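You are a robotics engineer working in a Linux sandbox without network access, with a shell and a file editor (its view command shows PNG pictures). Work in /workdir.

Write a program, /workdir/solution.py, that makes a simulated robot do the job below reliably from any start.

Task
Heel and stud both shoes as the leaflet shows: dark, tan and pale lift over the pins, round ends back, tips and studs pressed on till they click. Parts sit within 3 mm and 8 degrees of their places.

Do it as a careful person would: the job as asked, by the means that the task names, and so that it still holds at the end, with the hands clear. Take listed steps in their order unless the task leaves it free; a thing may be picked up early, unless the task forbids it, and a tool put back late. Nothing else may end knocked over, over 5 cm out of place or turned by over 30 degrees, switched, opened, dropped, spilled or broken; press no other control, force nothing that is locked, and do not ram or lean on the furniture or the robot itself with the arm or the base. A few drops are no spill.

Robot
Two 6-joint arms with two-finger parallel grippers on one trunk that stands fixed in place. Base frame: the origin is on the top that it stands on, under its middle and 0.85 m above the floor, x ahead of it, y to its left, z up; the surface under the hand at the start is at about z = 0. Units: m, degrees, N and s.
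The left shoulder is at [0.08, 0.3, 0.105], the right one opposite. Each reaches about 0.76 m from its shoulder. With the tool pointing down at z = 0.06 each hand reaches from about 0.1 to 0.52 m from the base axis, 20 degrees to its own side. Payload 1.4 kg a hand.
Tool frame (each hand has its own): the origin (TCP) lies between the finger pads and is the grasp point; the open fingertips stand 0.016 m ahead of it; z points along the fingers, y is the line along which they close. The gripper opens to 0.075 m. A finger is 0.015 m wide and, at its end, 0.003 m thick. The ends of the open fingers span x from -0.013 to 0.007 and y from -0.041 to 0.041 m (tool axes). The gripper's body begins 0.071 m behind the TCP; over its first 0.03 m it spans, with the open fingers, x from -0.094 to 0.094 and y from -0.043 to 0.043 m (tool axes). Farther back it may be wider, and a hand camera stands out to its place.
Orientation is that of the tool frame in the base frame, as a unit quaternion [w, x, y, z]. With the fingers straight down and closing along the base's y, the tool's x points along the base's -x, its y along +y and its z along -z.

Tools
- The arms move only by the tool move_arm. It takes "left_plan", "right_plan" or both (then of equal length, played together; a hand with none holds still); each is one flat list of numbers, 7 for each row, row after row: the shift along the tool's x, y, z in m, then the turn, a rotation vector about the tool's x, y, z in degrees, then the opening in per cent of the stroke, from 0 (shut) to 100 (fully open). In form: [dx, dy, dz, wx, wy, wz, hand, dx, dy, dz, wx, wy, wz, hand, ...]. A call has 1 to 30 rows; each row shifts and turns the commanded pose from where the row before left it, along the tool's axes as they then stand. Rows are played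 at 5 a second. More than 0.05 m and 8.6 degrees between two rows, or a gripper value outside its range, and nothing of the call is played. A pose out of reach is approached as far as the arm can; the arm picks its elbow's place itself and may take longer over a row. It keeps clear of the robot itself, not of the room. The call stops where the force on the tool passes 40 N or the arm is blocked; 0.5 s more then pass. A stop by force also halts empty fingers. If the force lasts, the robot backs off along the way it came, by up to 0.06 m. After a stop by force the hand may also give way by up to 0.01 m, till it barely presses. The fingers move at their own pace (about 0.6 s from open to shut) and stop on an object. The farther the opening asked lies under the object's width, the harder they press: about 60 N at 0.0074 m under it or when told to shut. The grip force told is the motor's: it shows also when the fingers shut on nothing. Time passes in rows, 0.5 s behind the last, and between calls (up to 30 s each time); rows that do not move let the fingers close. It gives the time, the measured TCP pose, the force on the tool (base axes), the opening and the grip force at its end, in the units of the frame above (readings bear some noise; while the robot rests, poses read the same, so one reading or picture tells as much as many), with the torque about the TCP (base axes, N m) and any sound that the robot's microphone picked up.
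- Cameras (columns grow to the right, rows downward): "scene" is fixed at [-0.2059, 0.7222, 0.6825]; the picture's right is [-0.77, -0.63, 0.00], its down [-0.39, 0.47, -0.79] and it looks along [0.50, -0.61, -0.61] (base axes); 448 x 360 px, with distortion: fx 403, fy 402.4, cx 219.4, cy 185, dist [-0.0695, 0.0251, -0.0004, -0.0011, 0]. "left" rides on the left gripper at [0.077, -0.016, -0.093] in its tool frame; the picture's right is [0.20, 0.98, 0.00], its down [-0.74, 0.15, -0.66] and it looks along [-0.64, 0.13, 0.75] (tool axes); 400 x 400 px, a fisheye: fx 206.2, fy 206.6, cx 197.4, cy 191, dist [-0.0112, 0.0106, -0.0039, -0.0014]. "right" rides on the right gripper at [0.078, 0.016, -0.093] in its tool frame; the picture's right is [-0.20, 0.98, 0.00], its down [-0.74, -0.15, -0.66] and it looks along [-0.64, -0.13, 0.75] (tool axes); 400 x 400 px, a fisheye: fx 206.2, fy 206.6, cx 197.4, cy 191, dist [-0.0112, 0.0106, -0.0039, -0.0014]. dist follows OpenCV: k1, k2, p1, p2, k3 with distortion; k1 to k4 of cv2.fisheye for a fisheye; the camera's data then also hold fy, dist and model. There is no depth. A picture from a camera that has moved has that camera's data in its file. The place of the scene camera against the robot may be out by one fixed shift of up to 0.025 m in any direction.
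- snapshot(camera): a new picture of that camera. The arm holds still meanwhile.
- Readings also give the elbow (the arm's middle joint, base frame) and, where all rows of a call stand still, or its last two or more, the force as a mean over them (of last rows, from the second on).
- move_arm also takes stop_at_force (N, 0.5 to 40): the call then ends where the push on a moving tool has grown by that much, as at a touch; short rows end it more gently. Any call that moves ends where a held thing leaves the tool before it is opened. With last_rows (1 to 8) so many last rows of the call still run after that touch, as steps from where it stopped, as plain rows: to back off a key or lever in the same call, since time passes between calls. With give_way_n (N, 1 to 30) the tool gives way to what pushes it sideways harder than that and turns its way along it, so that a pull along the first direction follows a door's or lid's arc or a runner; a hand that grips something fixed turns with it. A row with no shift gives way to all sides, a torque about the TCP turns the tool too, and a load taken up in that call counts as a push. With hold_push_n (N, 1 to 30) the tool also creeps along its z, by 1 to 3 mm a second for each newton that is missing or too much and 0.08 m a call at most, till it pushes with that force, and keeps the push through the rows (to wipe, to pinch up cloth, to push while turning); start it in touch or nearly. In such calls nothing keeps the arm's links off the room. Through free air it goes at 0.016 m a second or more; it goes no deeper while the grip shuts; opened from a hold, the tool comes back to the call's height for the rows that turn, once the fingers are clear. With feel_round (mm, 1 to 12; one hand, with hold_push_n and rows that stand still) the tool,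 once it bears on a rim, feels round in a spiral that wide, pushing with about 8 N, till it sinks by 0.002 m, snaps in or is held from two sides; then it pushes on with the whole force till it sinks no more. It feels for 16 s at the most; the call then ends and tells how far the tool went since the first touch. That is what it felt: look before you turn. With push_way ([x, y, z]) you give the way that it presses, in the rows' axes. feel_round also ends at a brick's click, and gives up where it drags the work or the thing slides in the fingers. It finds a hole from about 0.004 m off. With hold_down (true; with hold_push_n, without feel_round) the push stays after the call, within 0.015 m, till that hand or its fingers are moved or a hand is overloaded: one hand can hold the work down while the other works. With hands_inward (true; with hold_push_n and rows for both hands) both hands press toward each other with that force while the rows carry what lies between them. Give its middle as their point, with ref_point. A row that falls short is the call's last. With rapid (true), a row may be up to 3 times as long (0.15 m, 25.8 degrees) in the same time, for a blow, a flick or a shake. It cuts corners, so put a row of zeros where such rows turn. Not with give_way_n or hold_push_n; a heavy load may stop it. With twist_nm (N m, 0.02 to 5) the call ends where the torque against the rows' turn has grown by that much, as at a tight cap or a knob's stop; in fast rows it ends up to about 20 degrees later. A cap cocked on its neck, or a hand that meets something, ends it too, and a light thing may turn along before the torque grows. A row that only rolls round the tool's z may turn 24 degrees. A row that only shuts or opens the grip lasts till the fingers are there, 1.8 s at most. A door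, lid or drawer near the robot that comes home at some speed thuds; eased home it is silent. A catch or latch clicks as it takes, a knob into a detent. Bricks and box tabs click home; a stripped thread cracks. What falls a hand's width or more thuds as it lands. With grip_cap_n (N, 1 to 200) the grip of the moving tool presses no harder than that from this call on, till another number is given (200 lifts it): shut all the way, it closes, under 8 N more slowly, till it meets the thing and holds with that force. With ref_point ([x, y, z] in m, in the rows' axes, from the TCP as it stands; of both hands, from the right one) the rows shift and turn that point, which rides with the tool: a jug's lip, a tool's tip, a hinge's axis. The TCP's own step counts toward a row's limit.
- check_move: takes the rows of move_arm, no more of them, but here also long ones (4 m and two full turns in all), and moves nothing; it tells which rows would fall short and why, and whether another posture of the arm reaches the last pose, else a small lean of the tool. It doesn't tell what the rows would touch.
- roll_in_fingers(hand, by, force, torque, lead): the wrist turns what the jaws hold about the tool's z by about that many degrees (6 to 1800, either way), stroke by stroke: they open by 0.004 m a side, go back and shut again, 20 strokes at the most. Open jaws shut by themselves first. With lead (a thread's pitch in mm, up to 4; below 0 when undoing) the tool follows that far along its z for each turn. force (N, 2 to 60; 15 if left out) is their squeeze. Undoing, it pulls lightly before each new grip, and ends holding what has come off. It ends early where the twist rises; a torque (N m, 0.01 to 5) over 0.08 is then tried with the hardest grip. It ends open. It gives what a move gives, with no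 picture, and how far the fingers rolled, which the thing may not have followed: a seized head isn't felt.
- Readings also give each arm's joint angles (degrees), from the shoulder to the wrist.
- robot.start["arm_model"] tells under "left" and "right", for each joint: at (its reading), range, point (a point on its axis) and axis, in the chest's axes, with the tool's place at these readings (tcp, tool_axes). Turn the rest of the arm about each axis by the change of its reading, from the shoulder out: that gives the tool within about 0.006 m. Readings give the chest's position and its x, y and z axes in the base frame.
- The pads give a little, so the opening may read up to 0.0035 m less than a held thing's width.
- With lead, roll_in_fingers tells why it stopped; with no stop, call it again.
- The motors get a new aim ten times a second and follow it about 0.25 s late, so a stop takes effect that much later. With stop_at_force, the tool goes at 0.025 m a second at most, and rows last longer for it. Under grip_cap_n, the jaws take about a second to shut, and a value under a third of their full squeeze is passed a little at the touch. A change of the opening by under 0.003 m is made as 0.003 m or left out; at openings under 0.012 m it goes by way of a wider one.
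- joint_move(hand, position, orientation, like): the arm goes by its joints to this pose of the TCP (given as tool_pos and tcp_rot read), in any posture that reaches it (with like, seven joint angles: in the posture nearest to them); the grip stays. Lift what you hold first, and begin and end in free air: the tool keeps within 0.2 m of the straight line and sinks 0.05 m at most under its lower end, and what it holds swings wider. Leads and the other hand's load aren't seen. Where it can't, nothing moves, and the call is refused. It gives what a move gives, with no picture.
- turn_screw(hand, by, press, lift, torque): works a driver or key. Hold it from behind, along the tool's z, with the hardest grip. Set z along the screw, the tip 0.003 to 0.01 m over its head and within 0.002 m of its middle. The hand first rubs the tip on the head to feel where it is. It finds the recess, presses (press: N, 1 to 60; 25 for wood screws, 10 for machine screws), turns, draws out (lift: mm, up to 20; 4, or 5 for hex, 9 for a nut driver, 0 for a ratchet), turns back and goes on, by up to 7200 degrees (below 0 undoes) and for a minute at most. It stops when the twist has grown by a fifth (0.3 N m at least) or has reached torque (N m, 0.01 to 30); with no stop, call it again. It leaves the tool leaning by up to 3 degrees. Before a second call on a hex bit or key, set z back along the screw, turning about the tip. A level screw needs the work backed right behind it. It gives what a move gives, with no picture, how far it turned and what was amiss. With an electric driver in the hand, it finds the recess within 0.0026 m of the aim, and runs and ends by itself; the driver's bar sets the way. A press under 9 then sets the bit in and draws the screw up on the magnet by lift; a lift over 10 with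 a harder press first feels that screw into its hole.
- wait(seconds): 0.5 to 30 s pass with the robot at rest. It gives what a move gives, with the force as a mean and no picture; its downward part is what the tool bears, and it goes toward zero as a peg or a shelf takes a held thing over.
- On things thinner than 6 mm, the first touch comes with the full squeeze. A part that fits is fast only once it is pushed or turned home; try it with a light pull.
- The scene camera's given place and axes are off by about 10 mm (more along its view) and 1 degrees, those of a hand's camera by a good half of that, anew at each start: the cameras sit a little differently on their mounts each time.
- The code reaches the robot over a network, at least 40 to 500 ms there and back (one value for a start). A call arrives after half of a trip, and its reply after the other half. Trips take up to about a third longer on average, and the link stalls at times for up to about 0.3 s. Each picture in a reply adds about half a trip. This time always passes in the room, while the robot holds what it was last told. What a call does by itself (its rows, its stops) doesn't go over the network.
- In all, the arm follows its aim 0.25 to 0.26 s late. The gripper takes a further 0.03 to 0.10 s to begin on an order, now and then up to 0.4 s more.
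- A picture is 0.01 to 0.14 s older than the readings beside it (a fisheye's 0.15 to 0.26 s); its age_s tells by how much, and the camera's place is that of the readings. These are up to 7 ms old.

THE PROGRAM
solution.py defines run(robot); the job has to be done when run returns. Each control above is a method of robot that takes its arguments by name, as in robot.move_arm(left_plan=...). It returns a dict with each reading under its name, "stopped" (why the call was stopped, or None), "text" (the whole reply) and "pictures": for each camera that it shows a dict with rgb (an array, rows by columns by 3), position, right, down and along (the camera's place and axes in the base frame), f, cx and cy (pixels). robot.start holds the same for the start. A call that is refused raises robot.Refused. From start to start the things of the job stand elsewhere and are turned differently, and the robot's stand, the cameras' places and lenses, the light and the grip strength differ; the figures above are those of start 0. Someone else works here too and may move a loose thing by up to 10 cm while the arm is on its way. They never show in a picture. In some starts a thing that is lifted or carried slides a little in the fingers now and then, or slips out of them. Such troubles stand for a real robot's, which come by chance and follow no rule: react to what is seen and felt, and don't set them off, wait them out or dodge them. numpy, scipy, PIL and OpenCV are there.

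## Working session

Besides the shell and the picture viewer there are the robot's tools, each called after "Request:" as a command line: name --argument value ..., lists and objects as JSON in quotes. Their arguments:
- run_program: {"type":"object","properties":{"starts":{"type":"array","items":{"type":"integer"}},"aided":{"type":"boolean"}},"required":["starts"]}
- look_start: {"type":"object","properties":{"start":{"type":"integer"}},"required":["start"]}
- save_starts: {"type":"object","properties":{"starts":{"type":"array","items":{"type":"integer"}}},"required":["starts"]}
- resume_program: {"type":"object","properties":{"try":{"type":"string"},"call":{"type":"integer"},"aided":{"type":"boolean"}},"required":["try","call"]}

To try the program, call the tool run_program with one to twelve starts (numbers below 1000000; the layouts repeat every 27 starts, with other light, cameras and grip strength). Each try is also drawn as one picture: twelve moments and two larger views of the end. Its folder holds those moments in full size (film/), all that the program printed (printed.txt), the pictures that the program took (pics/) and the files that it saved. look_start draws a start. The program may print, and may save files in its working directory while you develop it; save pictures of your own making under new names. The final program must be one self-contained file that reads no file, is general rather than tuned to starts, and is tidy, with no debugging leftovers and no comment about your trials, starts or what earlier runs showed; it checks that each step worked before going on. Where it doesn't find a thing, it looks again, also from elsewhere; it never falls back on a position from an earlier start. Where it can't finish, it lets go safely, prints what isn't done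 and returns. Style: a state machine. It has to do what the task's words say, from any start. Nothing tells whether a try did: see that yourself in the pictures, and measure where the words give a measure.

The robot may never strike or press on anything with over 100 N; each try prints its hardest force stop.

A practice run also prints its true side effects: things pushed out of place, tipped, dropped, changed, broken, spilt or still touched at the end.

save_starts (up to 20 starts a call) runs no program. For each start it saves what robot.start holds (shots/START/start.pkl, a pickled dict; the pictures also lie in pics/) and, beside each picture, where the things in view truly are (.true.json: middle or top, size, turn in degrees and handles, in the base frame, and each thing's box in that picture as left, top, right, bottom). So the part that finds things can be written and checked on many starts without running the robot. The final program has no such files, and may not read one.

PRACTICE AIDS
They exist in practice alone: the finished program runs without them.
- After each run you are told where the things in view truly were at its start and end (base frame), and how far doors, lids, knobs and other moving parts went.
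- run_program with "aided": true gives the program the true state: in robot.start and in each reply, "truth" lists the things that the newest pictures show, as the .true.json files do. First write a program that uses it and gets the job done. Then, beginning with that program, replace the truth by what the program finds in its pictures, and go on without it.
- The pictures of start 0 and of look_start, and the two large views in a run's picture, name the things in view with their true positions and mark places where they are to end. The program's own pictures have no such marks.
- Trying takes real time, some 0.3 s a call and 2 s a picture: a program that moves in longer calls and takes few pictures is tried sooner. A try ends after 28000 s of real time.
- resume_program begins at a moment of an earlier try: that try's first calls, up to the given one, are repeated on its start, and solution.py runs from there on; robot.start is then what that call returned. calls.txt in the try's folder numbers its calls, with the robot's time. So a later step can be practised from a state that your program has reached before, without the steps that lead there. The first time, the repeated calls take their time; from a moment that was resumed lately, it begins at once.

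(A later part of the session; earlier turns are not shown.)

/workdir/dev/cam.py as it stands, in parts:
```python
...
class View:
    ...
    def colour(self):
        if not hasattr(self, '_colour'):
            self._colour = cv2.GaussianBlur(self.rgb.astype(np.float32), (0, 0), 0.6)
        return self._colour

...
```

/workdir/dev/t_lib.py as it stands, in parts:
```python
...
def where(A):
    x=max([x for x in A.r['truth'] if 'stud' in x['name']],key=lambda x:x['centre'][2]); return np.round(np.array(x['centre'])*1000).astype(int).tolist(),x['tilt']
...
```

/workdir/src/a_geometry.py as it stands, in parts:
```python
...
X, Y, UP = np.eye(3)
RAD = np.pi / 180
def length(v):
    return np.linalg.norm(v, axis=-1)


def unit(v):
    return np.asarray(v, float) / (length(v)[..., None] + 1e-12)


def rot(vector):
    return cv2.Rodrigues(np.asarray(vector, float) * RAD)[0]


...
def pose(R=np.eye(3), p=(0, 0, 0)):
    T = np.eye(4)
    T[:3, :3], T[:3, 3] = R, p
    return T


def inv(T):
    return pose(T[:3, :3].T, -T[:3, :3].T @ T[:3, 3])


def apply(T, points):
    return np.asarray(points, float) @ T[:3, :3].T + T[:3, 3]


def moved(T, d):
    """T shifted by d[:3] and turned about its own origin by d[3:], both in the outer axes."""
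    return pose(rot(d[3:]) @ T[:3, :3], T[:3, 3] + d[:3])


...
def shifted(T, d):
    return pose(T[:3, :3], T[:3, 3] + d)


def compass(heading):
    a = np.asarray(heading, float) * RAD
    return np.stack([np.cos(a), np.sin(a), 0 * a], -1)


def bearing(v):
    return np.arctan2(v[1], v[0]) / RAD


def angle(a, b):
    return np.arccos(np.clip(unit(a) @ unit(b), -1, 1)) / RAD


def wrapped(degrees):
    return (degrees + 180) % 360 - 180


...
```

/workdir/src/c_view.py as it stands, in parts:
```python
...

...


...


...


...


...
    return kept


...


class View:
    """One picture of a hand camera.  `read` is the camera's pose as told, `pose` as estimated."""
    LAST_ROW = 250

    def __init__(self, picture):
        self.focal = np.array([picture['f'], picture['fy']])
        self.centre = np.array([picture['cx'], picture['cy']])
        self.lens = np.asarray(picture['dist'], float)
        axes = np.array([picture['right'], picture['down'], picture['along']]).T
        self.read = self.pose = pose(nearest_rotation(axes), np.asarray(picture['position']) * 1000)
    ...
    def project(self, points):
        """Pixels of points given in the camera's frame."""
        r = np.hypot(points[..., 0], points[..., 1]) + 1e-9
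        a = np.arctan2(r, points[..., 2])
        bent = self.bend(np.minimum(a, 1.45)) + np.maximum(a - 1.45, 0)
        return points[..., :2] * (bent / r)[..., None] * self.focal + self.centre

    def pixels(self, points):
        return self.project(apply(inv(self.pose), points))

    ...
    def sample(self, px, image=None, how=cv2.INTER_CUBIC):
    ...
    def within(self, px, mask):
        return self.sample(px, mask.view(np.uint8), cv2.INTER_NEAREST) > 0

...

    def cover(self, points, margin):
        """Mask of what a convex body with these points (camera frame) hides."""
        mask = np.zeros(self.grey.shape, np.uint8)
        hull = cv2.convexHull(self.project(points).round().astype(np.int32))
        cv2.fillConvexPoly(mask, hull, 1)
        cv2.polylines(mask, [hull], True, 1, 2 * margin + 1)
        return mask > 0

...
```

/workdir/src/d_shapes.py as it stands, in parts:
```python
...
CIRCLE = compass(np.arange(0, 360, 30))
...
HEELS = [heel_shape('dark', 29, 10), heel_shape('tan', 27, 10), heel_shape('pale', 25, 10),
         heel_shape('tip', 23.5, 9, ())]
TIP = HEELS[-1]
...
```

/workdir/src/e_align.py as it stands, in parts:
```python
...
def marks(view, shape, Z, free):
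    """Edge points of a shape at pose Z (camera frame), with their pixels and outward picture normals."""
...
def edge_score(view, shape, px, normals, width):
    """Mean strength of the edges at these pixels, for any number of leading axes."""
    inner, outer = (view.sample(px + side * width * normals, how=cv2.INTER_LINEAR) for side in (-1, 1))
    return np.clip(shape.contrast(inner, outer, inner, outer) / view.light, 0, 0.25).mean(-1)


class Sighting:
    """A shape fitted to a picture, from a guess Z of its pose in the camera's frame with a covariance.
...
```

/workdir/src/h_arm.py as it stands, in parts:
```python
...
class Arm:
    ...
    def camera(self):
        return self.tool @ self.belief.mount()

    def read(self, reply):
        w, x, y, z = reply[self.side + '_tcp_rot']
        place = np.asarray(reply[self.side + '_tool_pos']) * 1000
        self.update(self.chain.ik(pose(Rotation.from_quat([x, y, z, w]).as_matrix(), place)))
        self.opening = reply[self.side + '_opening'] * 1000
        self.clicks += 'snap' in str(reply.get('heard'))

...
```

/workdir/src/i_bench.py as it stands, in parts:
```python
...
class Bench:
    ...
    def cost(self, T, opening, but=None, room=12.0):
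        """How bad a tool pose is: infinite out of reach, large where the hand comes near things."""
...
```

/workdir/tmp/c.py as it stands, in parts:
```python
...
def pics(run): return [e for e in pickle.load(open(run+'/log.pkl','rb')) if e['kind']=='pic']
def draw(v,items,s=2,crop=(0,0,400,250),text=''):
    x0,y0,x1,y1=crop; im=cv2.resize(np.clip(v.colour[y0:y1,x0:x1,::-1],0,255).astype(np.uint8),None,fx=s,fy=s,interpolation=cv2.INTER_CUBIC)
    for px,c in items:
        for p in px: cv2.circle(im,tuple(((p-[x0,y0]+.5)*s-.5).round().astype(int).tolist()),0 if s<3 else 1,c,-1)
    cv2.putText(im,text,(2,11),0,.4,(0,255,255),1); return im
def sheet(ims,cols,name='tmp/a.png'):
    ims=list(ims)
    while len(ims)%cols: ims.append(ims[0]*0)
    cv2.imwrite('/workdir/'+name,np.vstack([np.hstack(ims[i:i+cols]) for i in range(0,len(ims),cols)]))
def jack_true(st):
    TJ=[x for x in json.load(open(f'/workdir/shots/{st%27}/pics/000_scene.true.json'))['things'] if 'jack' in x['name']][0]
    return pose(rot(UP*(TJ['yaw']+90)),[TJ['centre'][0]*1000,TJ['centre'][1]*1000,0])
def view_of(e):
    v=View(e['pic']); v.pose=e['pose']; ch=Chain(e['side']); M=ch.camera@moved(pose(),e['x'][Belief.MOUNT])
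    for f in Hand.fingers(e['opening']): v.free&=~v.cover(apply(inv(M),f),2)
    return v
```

View /workdir/tmp/a.png

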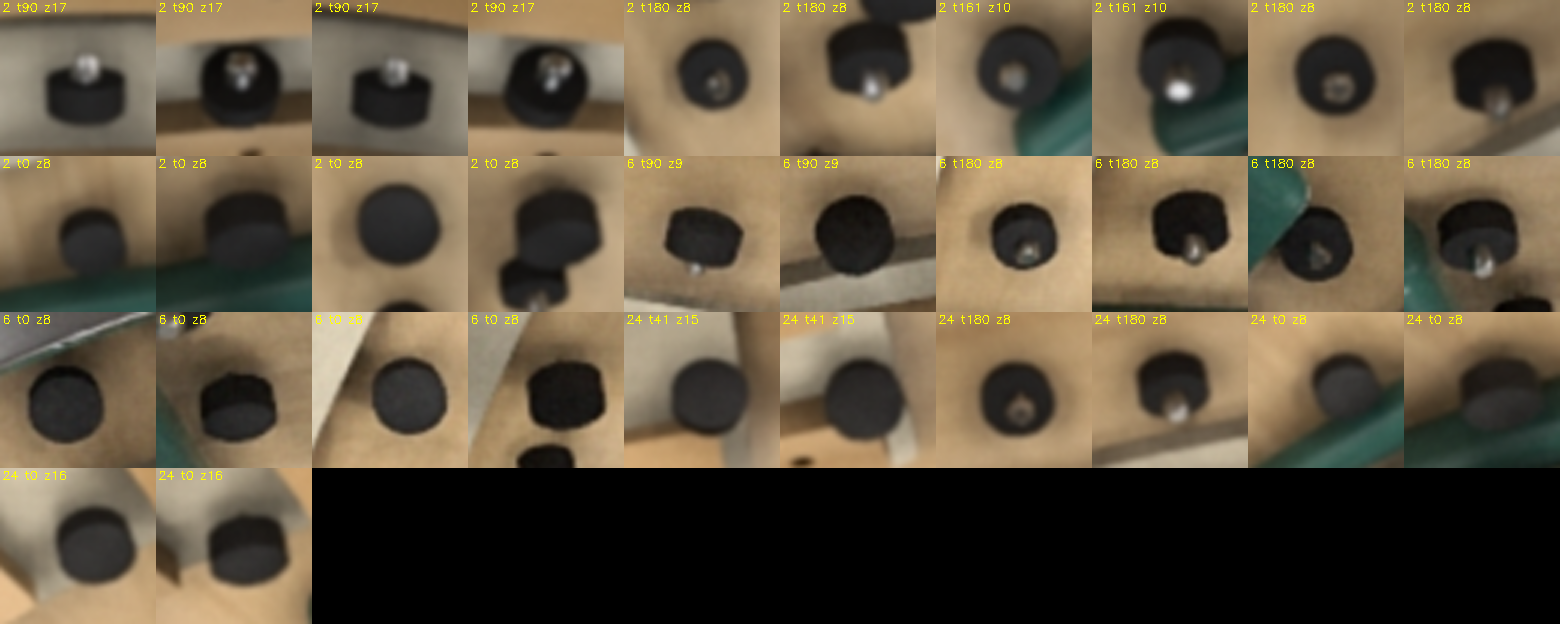

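```bash
cd /workdir
python3 - <<'E'
import re
p='/workdir/src/c_view.py'; s=open(p).read()
s=s.replace('''class View:
''','''def tint(colour):
    """Brightness plus colourfulness: low only for what is black."""
    return colour.mean(-1) + np.ptp(colour, axis=-1)


def disc(diameter):
    return cv2.getStructuringElement(cv2.MORPH_ELLIPSE, (diameter, diameter))


def morph(image, how, diameter):
    if image.dtype == bool:
        return cv2.morphologyEx(image.view(np.uint8), how, disc(diameter)) > 0
    return cv2.morphologyEx(image, how, disc(diameter))


def depth_in(mask):
    return cv2.distanceTransform(mask.view(np.uint8), cv2.DIST_L2, cv2.DIST_MASK_PRECISE)


def peaks(image, least, apart):
    """Indices of the local maxima of an image, highest first."""
    found = np.argwhere((image >= morph(image, cv2.MORPH_DILATE, 5)) & (image > least))
    kept = np.zeros((0, 2), int)
    for peak in found[np.argsort(-image[tuple(found.T)])]:
        if (length(kept - peak) > apart).all():
            kept = np.vstack([kept, peak])
    return kept


def level_grid(x, y, z):
    return np.stack(np.meshgrid(x, y, [z], indexing='ij'), -1)[:, :, 0].astype(float)


class View:
''')
s=s.replace('''    def cover(self, points, margin):''','''    def at(self, points):
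        """Colours at points of the room, and whether the picture shows them."""
        px = self.pixels(points)
        return self.sample(px), self.within(px, self.free)

    def cover(self, points, margin):''')
open(p,'w').write(s)
E
git -C /workdir status 2>/dev/null | head -1; mv src/g_arm.py src/h_arm_.py; mv src/h_bench.py src/i_bench.py; mv src/h_arm_.py src/h_arm.py
cat > src/g_find.py <<'E'

# ---------------------------------------------------------------------------- finding things in a picture

def in_camera(view, T, spread):
    """A pose in the room and its spread there, as a pose and a covariance in the camera's frame."""
    turn = np.kron(np.eye(2), view.pose[:3, :3])
    return inv(view.pose) @ T, turn.T @ np.diag(np.square(spread)) @ turn


def best_placing(view, shape, poses, shifts, width):
    """Of the poses, each moved by each of the shifts, the one at which the shape's edges show best."""
    best, most = None, 0
    for T in poses:
        points, _, normals = marks(view, shape, inv(view.pose) @ T, view.free)
        if len(points) >= 8:
            few = slice(None, None, len(points) // 50 + 1)
            px = view.project(points[few] + (shifts @ view.pose[:3, :3])[:, None])
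            score = edge_score(view, shape, px, normals[few], width)
            if score.max() > most:
                best, most = shifted(T, shifts[score.argmax()]), score.max()
    return best


def find_jack(view, jack, guess):
    """The jack's rough pose, searched for around a guess, or None."""
    ticks = np.arange(-110, 111, 4)
    poses = [moved(guess, [0, 0, 0, 0, 0, yaw]) for yaw in range(-20, 21, 4)]
    return best_placing(view, jack, poses, level_grid(ticks, ticks, 0).reshape(-1, 3), 3.0)


class TopView:
    """The table around a camera as seen from above, at the height of the parts, one cell to the mm."""

    def __init__(self, view):
        self.view = view
        eye, ticks = view.pose[:3, 3], np.arange(-270, 271)
        self.points = level_grid(eye[0] + ticks, eye[1] + ticks, 14)
        self.colour, self.seen = view.at(self.points)
        self.seen &= unit(eye - self.points)[..., 2] > 0.45
        self.grey = self.colour.mean(2)
        self.black = self.seen & (tint(self.colour) < 0.55 * view.light)

    def heel_shape(self, cell):
        row, column = np.round(cell).astype(int)
        red, green, blue = np.median(self.colour[row - 3:row + 4, column - 3:column + 4], (0, 1))
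        if red > 2.15 * blue:
            return HEELS[1]
        if green > 0.6 * self.view.light:
            return HEELS[2]
        return HEELS[0] if red > 1.22 * green else TIP

    def heels(self):
        """Shapes and poses of the lifts and tips, from their pairs of holes or as dark patches."""
        hollow = 1 - self.grey / np.maximum(morph(self.grey, cv2.MORPH_CLOSE, 13), 1)
        holes = peaks(hollow * (depth_in(self.seen) > 7), 0.2, 8)
        guesses = [((holes[a] + holes[b]) / 2, bearing(holes[a] - holes[b]) + np.array([0, 180]))
                   for a, b in cKDTree(holes).query_pairs(26.5) if length(holes[a] - holes[b]) > 19.5]
        dark = depth_in(morph(self.seen & (self.grey < 0.55 * self.view.light), cv2.MORPH_CLOSE, 9))
        guesses += [(cell, np.arange(0, 360, 15)) for cell in peaks(dark, 15, 30) if dark[tuple(cell)] < 40]
        ticks, found = np.arange(-6, 7, 2), []
        for cell, yaws in guesses:
            centre, shape = self.points[0, 0] + [*cell, -5], self.heel_shape(cell)
            if any(length(centre - T[:3, 3]) < 25 for _, T in found):
                continue
            T = best_placing(self.view, shape, [pose(rot(UP * yaw), centre) for yaw in yaws],
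                             level_grid(ticks, ticks, 0).reshape(-1, 3), 1.5)
            if T is not None:
                fit = Sighting(self.view, shape, *in_camera(self.view, T, [4, 4, 6, 5, 5, 7]))
                T = self.view.pose @ fit.Z
                if fit.share > 0.6 and fit.count > 24 and -6 < T[2, 3] < 26:
                    found.append((shape, T))
        return found

    def studs(self):
        """Places of the black patches that have a stud's size and stand free."""
        inside = depth_in(morph(self.black, cv2.MORPH_CLOSE, 7))
        found = []
        for cell in peaks(inside, 4.5, 14):
            point = self.points[tuple(cell)]
            colours, seen = self.view.at(point + 18 * CIRCLE)
            if inside[tuple(cell)] < 13.5 and (seen & (tint(colours) > 0.5 * self.view.light)).sum() >= 7:
                outline = Outline(self.view, self.view.pose, point)
                if outline.fits:
                    found.append(outline)
        return found


class Outline:
    """A stud's silhouette in one picture, and how well it suits each way that the stem may point.

    The picture is laid, in mm, on a plane that faces the camera and goes through the guessed centre.
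    """
    RISE = np.linspace(-1, 1, 900)
    AXES = compass(137.508 * np.arange(900)) * np.sqrt(1 - RISE ** 2)[:, None] + np.outer(RISE, UP)
    SPOKES = compass(np.arange(0, 360, 10))[:, :2]
    FACE = level_grid(np.arange(-9, 10), np.arange(-9, 10), 0).reshape(-1, 3)[:, :2]

    def __init__(self, view, camera, centre, reach=3, free=None):
        self.view, self.camera = view, camera
        self.free = view.free if free is None else free
        self.face(centre)
        ticks = np.arange(-reach, reach + 1)
        shifts = level_grid(ticks, ticks, 0).reshape(-1, 3)[:, :2]
        rings = [np.nan_to_num(np.clip(self.shade(shifts[:, None] + r * self.SPOKES), 0.35, 0.7), nan=0.5).mean(1)
                 for r in (3, 6, 13)]
        self.face(centre + shifts[(2 * rings[2] - rings[1] - rings[0] - 0.002 * length(shifts)).argmax()] @ self.plane)
        rim = self.rim()
        self.fits = len(rim) >= 12
        if self.fits:
            self.fit(rim)
            self.fits = self.cost.min() < 0.75 * len(rim) and self.agreed[self.cost.argmin()] >= 11

    def face(self, centre):
        self.centre, self.eye = centre, self.camera[:3, 3]
        self.toward = unit(self.eye - centre)
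        across = unit(np.cross(self.camera[:3, 1], self.toward))
        self.plane = np.array([across, np.cross(self.toward, across)])

    def shade(self, places):
        """Tint at places of the plane as a share of the light; not a number where the view is blocked."""
        px = self.view.project(apply(inv(self.camera), self.centre + places @ self.plane))
        return np.where(self.view.within(px, self.free), tint(self.view.sample(px)) / self.view.light, np.nan)

    def rim(self):
        radii = np.arange(2, 15, 0.25)
        shade = np.minimum(self.shade(self.SPOKES[:, None] * radii[:, None]), 1.3)
        step = np.nan_to_num((shade[:, 6:] - shade[:, :-6]) * (shade[:, :-6] < 0.62))
        radii = radii[3:-3]
        k = (np.minimum(step, 0.35) * (radii + 4) * (step >= np.roll(step, 1, 1)) * (step >= np.roll(step, -1, 1))).argmax(1)
        i, k = np.arange(len(k)), np.clip(k, 1, len(radii) - 2)
        a, b, c = step[i, k - 1], step[i, k], step[i, k + 1]
        found = (b > 0.08) & (a > 0) & (c > 0)
        return (self.SPOKES * (radii[k] + 0.125 * (a - c) / np.minimum(a - 2 * b + c, -1e-6))[:, None])[found]

    def fit(self, rim):
        lean = self.AXES @ self.plane.T
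        along = np.abs(lean @ self.SPOKES.T)
        support = 8.4 * np.sqrt(np.maximum(1 - along ** 2, 0)) + 3.9 * along + 0.6

        def beyond(points):
            return (points - state[:, None, :2]) @ self.SPOKES.T - support[:, None]

        state = np.zeros((len(self.AXES), 3))
        for scale in (2.0, 1.0, 0.5, 0.4):
            excess = beyond(rim)
            J = np.dstack([self.SPOKES[excess.argmax(2)], np.ones(excess.shape[:2])])
            error = excess.max(2) - state[:, 2:]
            weighted = (J / (1 + (error[..., None] / scale) ** 2)).transpose(0, 2, 1)
            prior = np.diag([0.01, 0.01, 2])
            state += np.linalg.solve(weighted @ J + prior, weighted @ error[..., None] - prior @ state[..., None])[..., 0]
        error = beyond(rim).max(2) - state[:, 2:]
        self.agreed, self.swell = (np.abs(error) < 0.5).sum(1), state[:, 2]
        self.centres = self.centre + state[:, :2] @ self.plane
        shade = self.shade(self.FACE)
        inside = (beyond(self.FACE).max(2) < -1.3) & np.isfinite(shade)
        bright = np.nan_to_num(np.clip((shade - np.nanpercentile(shade, 35) - 0.17) / 0.15, 0, 1))
        places = self.FACE - state[:, None, :2]
        height = np.clip((places @ lean[..., None])[..., 0] / (length(lean)[:, None] ** 2 + 1e-6), 4.5, 11.5)
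        stem = np.clip(3.3 - length(places - height[..., None] * lean[:, None]), 0, 1) * (self.AXES @ self.toward > 0)[:, None]
        self.cost = (np.log1p(np.minimum((error / 0.35) ** 2, 8)).sum(1) + (self.swell / 0.4) ** 2
                     + (inside * (0.6 * bright * (1 - stem) + 0.2 * stem * (1 - bright))).sum(1))

    @classmethod
    def weights(cls, cost):
        """Weights of the axes around the best one, and the cost's lead over the axes far from it."""
        near = cls.AXES @ cls.AXES[cost.argmin()] > np.cos(28 * RAD)
        weights = np.exp((cost.min() - cost) / 2) * near
        return weights / weights.sum(), cost[~near].min() - cost.min()

    def information(self, weights, noise):
        """The centre that this picture gives for weighted axes, with the inverse of its covariance."""
        centre = weights @ self.centres
        distance = length(self.eye - centre)
        along = np.outer(self.toward, self.toward)
        centre = centre + self.toward * distance * (weights @ self.swell) / 9.5
        return centre, (np.eye(3) - along) / noise ** 2 + along / (distance ** 2 / 3000) ** 2


def stud_pose(centre, stem):
    """The pose of a stud whose stem points this way."""
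    swing = np.cross(-UP, stem)
    return pose(rot(unit(swing + 1e-9 * X) * angle(-UP, stem)), centre)
E
cat > tmp/t_find.py <<'E'
exec(open('/workdir/tmp/c.py').read())
for st in (2,4,6,24):
    D=pics(f'runs/018_start{st}')
    for side in ('left','right'):
        E=[e for e in D if e['side']==side and e['tag']!='jack']
        for e in E:
            v=view_of(e); G=e['jack']@inv(jack_true(st)); t0=time.time(); tv=TopView(v)
            tr=[x for x in e['truth'] if ('stud' if side=='right' else 'heel ') in x['name'] and 'board' not in x['name']]
            P=np.array([apply(G,np.array(x['centre'])*1000) for x in tr]).reshape(-1,3); used=set(); out=[]
            if side=='left':
                for sh,T in tv.heels():
                    d=length(P-apply(T,sh.middle)); k=d.argmin() if len(d) else 0
                    if len(d) and d[k]<25: used.add(k); out.append(f"{sh.name}{'' if sh.name in tr[k]['name'] else '!!'} {d[k]:.0f}/{wrapped(bearing(T[:3,0])-bearing(G[:3,0])-tr[k]['yaw']-90):.0f}")
                    else: out.append(f'FALSE {sh.name} {T[:3,3].round()}')
            else:
                for o in tv.studs():
                    c=o.centre; d=length((P-c)[:,:2]); k=d.argmin() if len(d) else 0
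                    if len(d) and d[k]<18: used.add(k); out.append(f"{d[k]:.0f}")
                    else: out.append(f'FALSE {c.round()}')
            miss=[(tr[k]['name'][:4],P[k].round().astype(int).tolist()) for k in range(len(tr)) if k not in used and v.at(P[k]+(10 if side=='right' else 25)*CIRCLE)[1].all() and unit(v.pose[:3,3]-P[k])[2]>.5]
            print(st,side[0],e['tag'],'%.1fs'%(time.time()-t0),out,'MISS' if miss else '',miss or '')
E
python3 tmp/t_find.py
```

```text
2 l survey 0.4s ['pale 8/-0', 'tan 6/-144', 'FALSE pale [548. 402.   6.]', 'tan 3/0', 'tan 0/0', 'pale 1/-1', 'dark 3/0', 'dark 2/1', 'tip 6/0', 'tip 6/0']  
2 l survey 0.4s ['FALSE tan [279. 581.  11.]', 'FALSE tan [277. 569.  15.]', 'tip 15/95', 'pale 8/1', 'tan 6/1', 'FALSE tan [263. 572.  13.]', 'dark 1/1', 'tip 5/1'] MISS [('pale', [452, 361, 13])]
2 l top 0.5s ['tan 5/1', 'FALSE tan [305. 586.   4.]', 'FALSE tan [286. 604.  11.]', 'FALSE tan [263. 596.  20.]', 'FALSE tan [273. 570.  11.]', 'dark 3/1', 'tan 6/91', 'dark 1/0']  
2 l top 0.7s ['dark 6/1', 'FALSE tan [308. 596.   7.]', 'tan 19/-177', 'dark 5/1', 'FALSE pale [513. 435.  12.]', 'tan 4/1', 'tan 13/-96', 'tip 3/0', 'tip 4/1']  
2 r survey 1.6s ['6', '4', 'FALSE [ 376. -438.   14.]', '5', '5', 'FALSE [ 338. -417.   14.]', 'FALSE [ 482. -247.   14.]', 'FALSE [ 395. -417.   16.]', 'FALSE [ 483. -223.   13.]'] MISS [('sole', [401, -356, 8]), ('sole', [311, -411, 10])]
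2 r survey 1.1s ['FALSE [ 330. -452.   13.]', '7', '8', '4', '4', '8'] MISS [('sole', [413, -327, 8]), ('sole', [311, -411, 10])]
2 r top 1.8s ['FALSE [ 478. -246.   13.]', 'FALSE [ 478. -233.   14.]', 'FALSE [ 441. -444.   15.]', 'FALSE [ 479. -283.   14.]', '6', 'FALSE [ 480. -222.   13.]', '6', 'FALSE [ 425. -415.   12.]', 'FALSE [ 441. -414.   13.]', 'FALSE [ 412. -411.   15.]', 'FALSE [ 455. -415.   12.]', 'FALSE [ 369. -439.   16.]'] MISS [('sole', [401, -356, 8]), ('sole', [311, -411, 10]), ('sole', [375, -405, 8])]
2 r near 0.3s ['16', '10']  
2 r top 0.9s ['6', '7', '6', 'FALSE [ 409. -411.   15.]', 'FALSE [ 421. -411.   14.]', 'FALSE [ 436. -411.   14.]'] MISS [('sole', [413, -327, 8]), ('sole', [401, -356, 8])]
2 r near 0.4s ['15', '12', '2']  
2 r top 0.8s ['3', 'FALSE [ 377. -406.   14.]', '2', '4', 'FALSE [ 405. -418.   14.]']  
2 r near 0.3s ['6'] MISS [('sole', [401, -356, 8])]
2 r top 0.4s ['1', 'FALSE [ 375. -439.   14.]'] MISS [('sole', [311, -411, 10])]
2 r near 0.6s ['FALSE [ 343. -412.   13.]', '15', '16'] MISS [('sole', [311, -411, 10])]
2 r top 0.4s ['10', '12', '4']  
2 r near 0.4s ['2', '9']  
2 r top 0.9s ['3', '5', '4', 'FALSE [ 358. -417.   14.]', 'FALSE [ 334. -418.   14.]', 'FALSE [ 399. -417.   13.]'] MISS [('sole', [311, -411, 10])]
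2 r near 0.5s ['FALSE [ 400. -407.   13.]', '11', 'FALSE [ 413. -405.   14.]', 'FALSE [ 428. -404.   14.]'] MISS [('sole', [375, -405, 8])]
2 r top 1.0s ['3', 'FALSE [ 380. -396.   14.]', '3', 'FALSE [ 376. -442.   14.]', 'FALSE [ 350. -415.   13.]', '9', 'FALSE [ 367. -415.   12.]', 'FALSE [ 423. -414.   14.]', 'FALSE [ 449. -413.   14.]']  
2 r near 0.3s ['FALSE [ 483. -265.   11.]'] MISS [('sole', [413, -327, 8])]
4 l survey 0.4s ['tan 4/119', 'FALSE pale [511. 415.  -4.]', 'dark 3/1', 'pale 4/-0', 'tip 7/1', 'tip 6/-1', 'tan 4/-93', 'dark 16/-6', 'FALSE pale [485. 407.   4.]']  
4 l survey 0.6s ['tan 5/-0', 'FALSE tan [232. 573.  11.]', 'dark 4/1', 'dark 2/-91', 'tip 17/-17', 'FALSE tan [220. 573.  21.]', 'FALSE tan [196. 569.  11.]', 'pale 1/81', 'FALSE tan [108. 583.   1.]', 'FALSE tan [222. 556.  17.]', 'tip 6/0', 'FALSE tan [169. 595.  20.]']  
4 l top 0.6s ['dark 2/0', 'tip 12/93', 'dark 3/0', 'tip 4/0']  
4 l top 1.0s ['FALSE tan [237. 574.  10.]', 'FALSE tan [269. 561.   4.]', 'pale 10/-3', 'pale 17/55', 'dark 4/1', 'FALSE tan [270. 628.   4.]', 'FALSE tan [229. 583.   8.]', 'FALSE tan [223. 566.  19.]', 'FALSE tan [283. 613.   6.]', 'FALSE tan [233. 601.  18.]', 'tip 6/96', 'tip 9/0']  
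4 r survey 1.5s ['10', 'FALSE [ 515. -199.   14.]', '7', 'FALSE [ 293. -477.   17.]', '10', 'FALSE [ 296. -406.   13.]', 'FALSE [ 345. -404.   13.]', 'FALSE [ 454. -226.   14.]']  
6 l survey 0.3s ['dark 2/1', 'tan 6/0', 'FALSE pale [549. 379.  -2.]', 'pale 8/-1', 'dark 6/0', 'tan 4/0', 'tip 5/0', 'tip 4/0']  
6 l survey 0.4s ['FALSE tan [269. 567.  20.]', 'dark 3/3', 'tan 7/0', 'FALSE tan [302. 589.   5.]', 'dark 5/0', 'FALSE tan [279. 568.  19.]', 'pale 5/1', 'FALSE tan [245. 588.   8.]', 'tip 5/1'] MISS [('pale', [445, 361, 13]), ('tan ', [443, 266, 13])]
6 l top 1.2s ['pale 4/-1', 'FALSE tan [286. 556.  10.]', 'tan 8/-1', 'FALSE tan [322. 610.   2.]', 'dark 3/1', 'FALSE tan [271. 571.  16.]', 'FALSE tan [300. 609.  10.]', 'tip 6/0', 'tip 5/0']  
6 l top 0.3s ['dark 2/-0', 'pale 5/1', 'tip 4/0', 'tip 4/-0', 'dark 3/-13']  
6 r survey 2.1s ['8', '7', '1', 'FALSE [ 367. -158.   12.]', '2', 'FALSE [ 314. -532.   14.]', 'FALSE [ 314. -509.   13.]', 'FALSE [ 547. -216.   15.]', 'FALSE [ 314. -493.   16.]', 'FALSE [ 483. -232.   14.]', 'FALSE [ 316. -446.   15.]'] MISS [('sole', [399, -373, 8])]
6 r survey 1.1s ['2', 'FALSE [ 329. -527.   15.]', '8', '9', '4'] MISS [('sole', [387, -322, 8])]
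6 r top 0.8s ['12', 'FALSE [ 359. -158.   15.]', '1'] MISS [('sole', [306, -409, 8]), ('sole', [348, -404, 8])]
6 r near 0.2s ['8']  
6 r top 1.7s ['FALSE [ 540. -316.   11.]', '6', '5', '4', 'FALSE [ 459. -417.   15.]', 'FALSE [ 424. -417.   15.]', 'FALSE [ 441. -417.   14.]', 'FALSE [ 476. -419.   13.]', 'FALSE [ 512. -417.   14.]'] MISS [('sole', [306, -409, 8])]
6 r near 0.5s ['3', '11']  
6 r top 1.3s ['11', '6', '2', '5', 'FALSE [ 319. -436.   13.]'] MISS [('sole', [203, -234, 9]), ('sole', [306, -409, 8])]
6 r near 0.6s ['9', '17']  
6 r top 1.4s ['FALSE [ 547. -304.   12.]', '1', '10', '4', '7', '6'] MISS [('sole', [306, -409, 8])]
6 r near 0.9s ['2', '6']  
6 r top 1.2s ['5', 'FALSE [ 481. -272.   14.]', '8', 'FALSE [ 481. -286.   14.]', 'FALSE [ 481. -253.   14.]', 'FALSE [ 409. -415.   13.]', 'FALSE [ 440. -415.   13.]'] MISS [('sole', [306, -409, 8]), ('sole', [348, -404, 8])]
6 r near 0.2s ['7'] MISS [('sole', [292, -277, 16])]
24 l survey 0.2s ['dark 8/-1', 'FALSE pale [551. 405.  -3.]', 'tip 10/-95', 'tan 5/8', 'dark 4/1', 'pale 7/76', 'tip 5/-0']  
24 l survey 0.4s ['tan 13/-21', 'dark 4/1', 'pale 8/1', 'FALSE tip [216. 161.  19.]', 'tip 11/-98', 'dark 5/-1', 'dark 14/-92', 'FALSE tan [268. 559.  14.]', 'dark 9/-93'] MISS [('rubb', [399, 439, 13])]
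24 l top 0.4s ['tan 17/-17', 'FALSE tan [246. 594.  14.]', 'FALSE tan [281. 570.  13.]', 'pale 8/-91', 'FALSE tan [283. 583.   6.]', 'FALSE tan [269. 570.  12.]', 'dark 4/-1', 'tip 13/95', 'dark 2/1', 'tip 6/1']  
24 l top 0.4s ['dark 5/-0', 'pale 6/0', 'tan 3/-2', 'dark 4/1']  
24 l top 0.9s ['FALSE tan [296. 575.   5.]', 'FALSE tan [328. 604.  13.]', 'FALSE tan [280. 588.   9.]', 'tan 21/5', 'dark 5/1', 'pale 11/-1', 'FALSE tan [322. 622.   7.]', 'pale 4/-1', 'dark 4/-0', 'FALSE tan [316. 558.   1.]', 'FALSE pale [243. 263.  15.]', 'tip 10/97']  
24 r survey 1.3s ['1', '4', '0', 'FALSE [ 373. -148.   13.]', '2', 'FALSE [ 306. -525.   14.]', '4', 'FALSE [ 306. -491.   14.]', 'FALSE [ 334. -421.   15.]']  
24 r survey 0.8s ['5', '3', '3', '5'] MISS [('sole', [192, -244, 8])]
24 r top 1.0s ['FALSE [ 348. -413.   13.]', '2', 'FALSE [ 329. -411.   13.]', '1', '3', '3', 'FALSE [ 476. -242.   14.]']  
24 r near 0.2s ['5']  
24 r top 1.1s ['5', '6', '7', 'FALSE [ 303. -418.   13.]', '2', '1']  
24 r near 0.5s ['5', '3'] MISS [('sole', [192, -244, 8])]
24 r top 0.6s ['1', '2', 'FALSE [ 381. -443.   14.]'] MISS [('sole', [234, -283, 16]), ('sole', [377, -412, 8])]
24 r near 0.5s ['FALSE [ 399. -415.   13.]', 'FALSE [ 411. -413.   14.]', 'FALSE [ 428. -413.   15.]'] MISS [('sole', [377, -412, 8])]
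24 r top 1.1s ['1', '1', '4', 'FALSE [ 311. -417.   14.]', 'FALSE [ 396. -420.   13.]', 'FALSE [ 360. -418.   14.]', 'FALSE [ 342. -418.   14.]'] MISS [('sole', [377, -412, 8])]
24 r near 0.6s ['4', '9', '9', 'FALSE [ 376. -394.   17.]']  
numpy/_core/fromnumeric.py:3860: RuntimeWarning: Mean of empty slice.
  return _methods._mean(a, axis=axis, dtype=dtype,
numpy/_core/_methods.py:136: RuntimeWarning: invalid value encountered in divide
  ret = um.true_divide(
```

```bash
cd /workdir && cat > tmp/v3.py <<'E'
exec(open('/workdir/tmp/c.py').read())
ims=[]
for st in (2,24,4):
    for e in pics(f'runs/018_start{st}'):
        if e['side']=='left' and e['tag']=='top':
            v=view_of(e); G=e['jack']@inv(jack_true(st))
            for x in e['truth']:
                if 'heel ' in x['name'] and 'board' not in x['name']:
                    sh=[h for h in HEELS if h.name in x['name']][0]; c=apply(G,np.array(x['centre'])*1000)
                    if length(c-v.pose[:3,3])<215 and v.at(c+25*CIRCLE)[1].all():
                        R=G[:3,:3]@rot(UP*(x['yaw']+90)); T=pose(R,c-R@sh.middle); f=Sighting(v,sh,*in_camera(v,T,[4,4,6,5,5,7])); _,px,_=marks(v,sh,f.Z,v.free)
                        W=v.pose@f.Z; p=np.clip(v.pixels(c).round().astype(int),50,350)
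                        hs=[v.project(apply(f.Z,b)) for b in sh.bores]
                        print(st,sh.name,x['size'],x['tilt'],'d',(apply(W,sh.middle)-c).round(1),'yaw %.0f'%wrapped(bearing(W[:3,0])-bearing(R[:,0])),'share %.2f'%f.share,f.holes)
                        ims.append(draw(v,[(px,(0,255,0))]+[(h,(255,255,0)) for h in hs],3,(p[0]-50,p[1]-50,p[0]+50,p[1]+50),sh.name))
sheet(ims[:15],5)
E
python3 tmp/v3.py
```

```text
2 dark [0.058, 0.057, 0.01] 0 d [ 0.1  0.  -1.4] yaw 0 share 0.98 1
2 tip [0.047, 0.052, 0.009] 0 d [ 0.7  0.7 -2. ] yaw 0 share 1.00 0
2 tip [0.047, 0.052, 0.009] 0 d [ 1.8  1.4 -1.8] yaw 1 share 1.00 0
24 dark [0.058, 0.057, 0.01] 13 d [ 0.5 -2.  -0.5] yaw 1 share 0.85 1
24 dark [0.058, 0.057, 0.01] 0 d [ 0.1 -1.5 -2.3] yaw -0 share 0.98 1
24 pale [0.05, 0.053, 0.01] 0 d [ 2.5 -2.4 -0.7] yaw 0 share 0.96 0
24 tan [0.054, 0.055, 0.01] 0 d [ 2.7 -1.2 -2.1] yaw -2 share 1.00 0
24 dark [0.058, 0.057, 0.01] 13 d [ 2.1 -2.5 -1.3] yaw 1 share 0.98 1
24 dark [0.058, 0.057, 0.01] 0 d [ 1.1 -2.6 -1.5] yaw -0 share 0.96 0
4 dark [0.058, 0.057, 0.01] 10 d [ 2.6 -0.4 -1.2] yaw 1 share 0.95 0
4 tip [0.047, 0.052, 0.009] 0 d [ 1.9 -0.2 -2.8] yaw 0 share 1.00 0
4 tip [0.047, 0.052, 0.009] 0 d [ 3.2 -0.7 -1.7] yaw -0 share 1.00 0
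```

View /workdir/tmp/a.png

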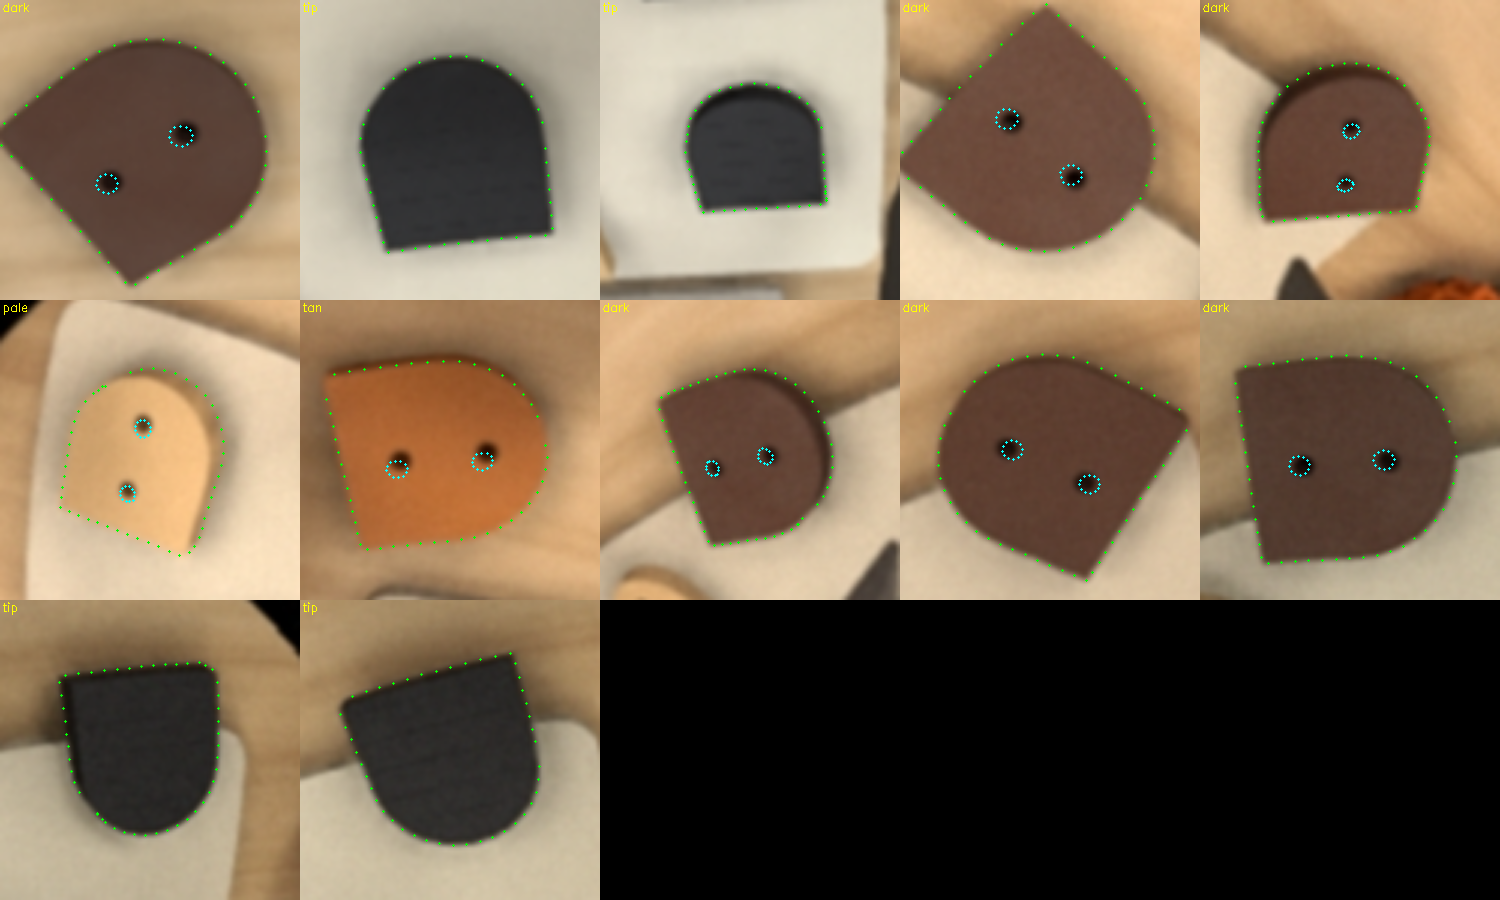

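```bash
cd /workdir && cat > tmp/v4.py <<'E'
exec(open('/workdir/tmp/c.py').read())
ims=[];b=[]
for st in (2,6,24):
    e=[e for e in pics(f'runs/018_start{st}') if e['side']=='right' and e['tag']=='survey'][0]
    v=view_of(e); P=level_grid(np.arange(240,500),np.arange(-480,-220),14); c,s=v.at(P); c=c*s[...,None]
    ims.append(cv2.resize(np.clip(c[...,::-1],0,255).astype(np.uint8),None,fx=2,fy=2))
    t=tint(c)/v.light; b.append(cv2.resize(cv2.applyColorMap((np.clip(t,0,1)*10).astype(np.uint8)*25,cv2.COLORMAP_JET),None,fx=2,fy=2,interpolation=0))
sheet(ims+b,3)
E
python3 tmp/v4.py
```

```text
(no output)
```

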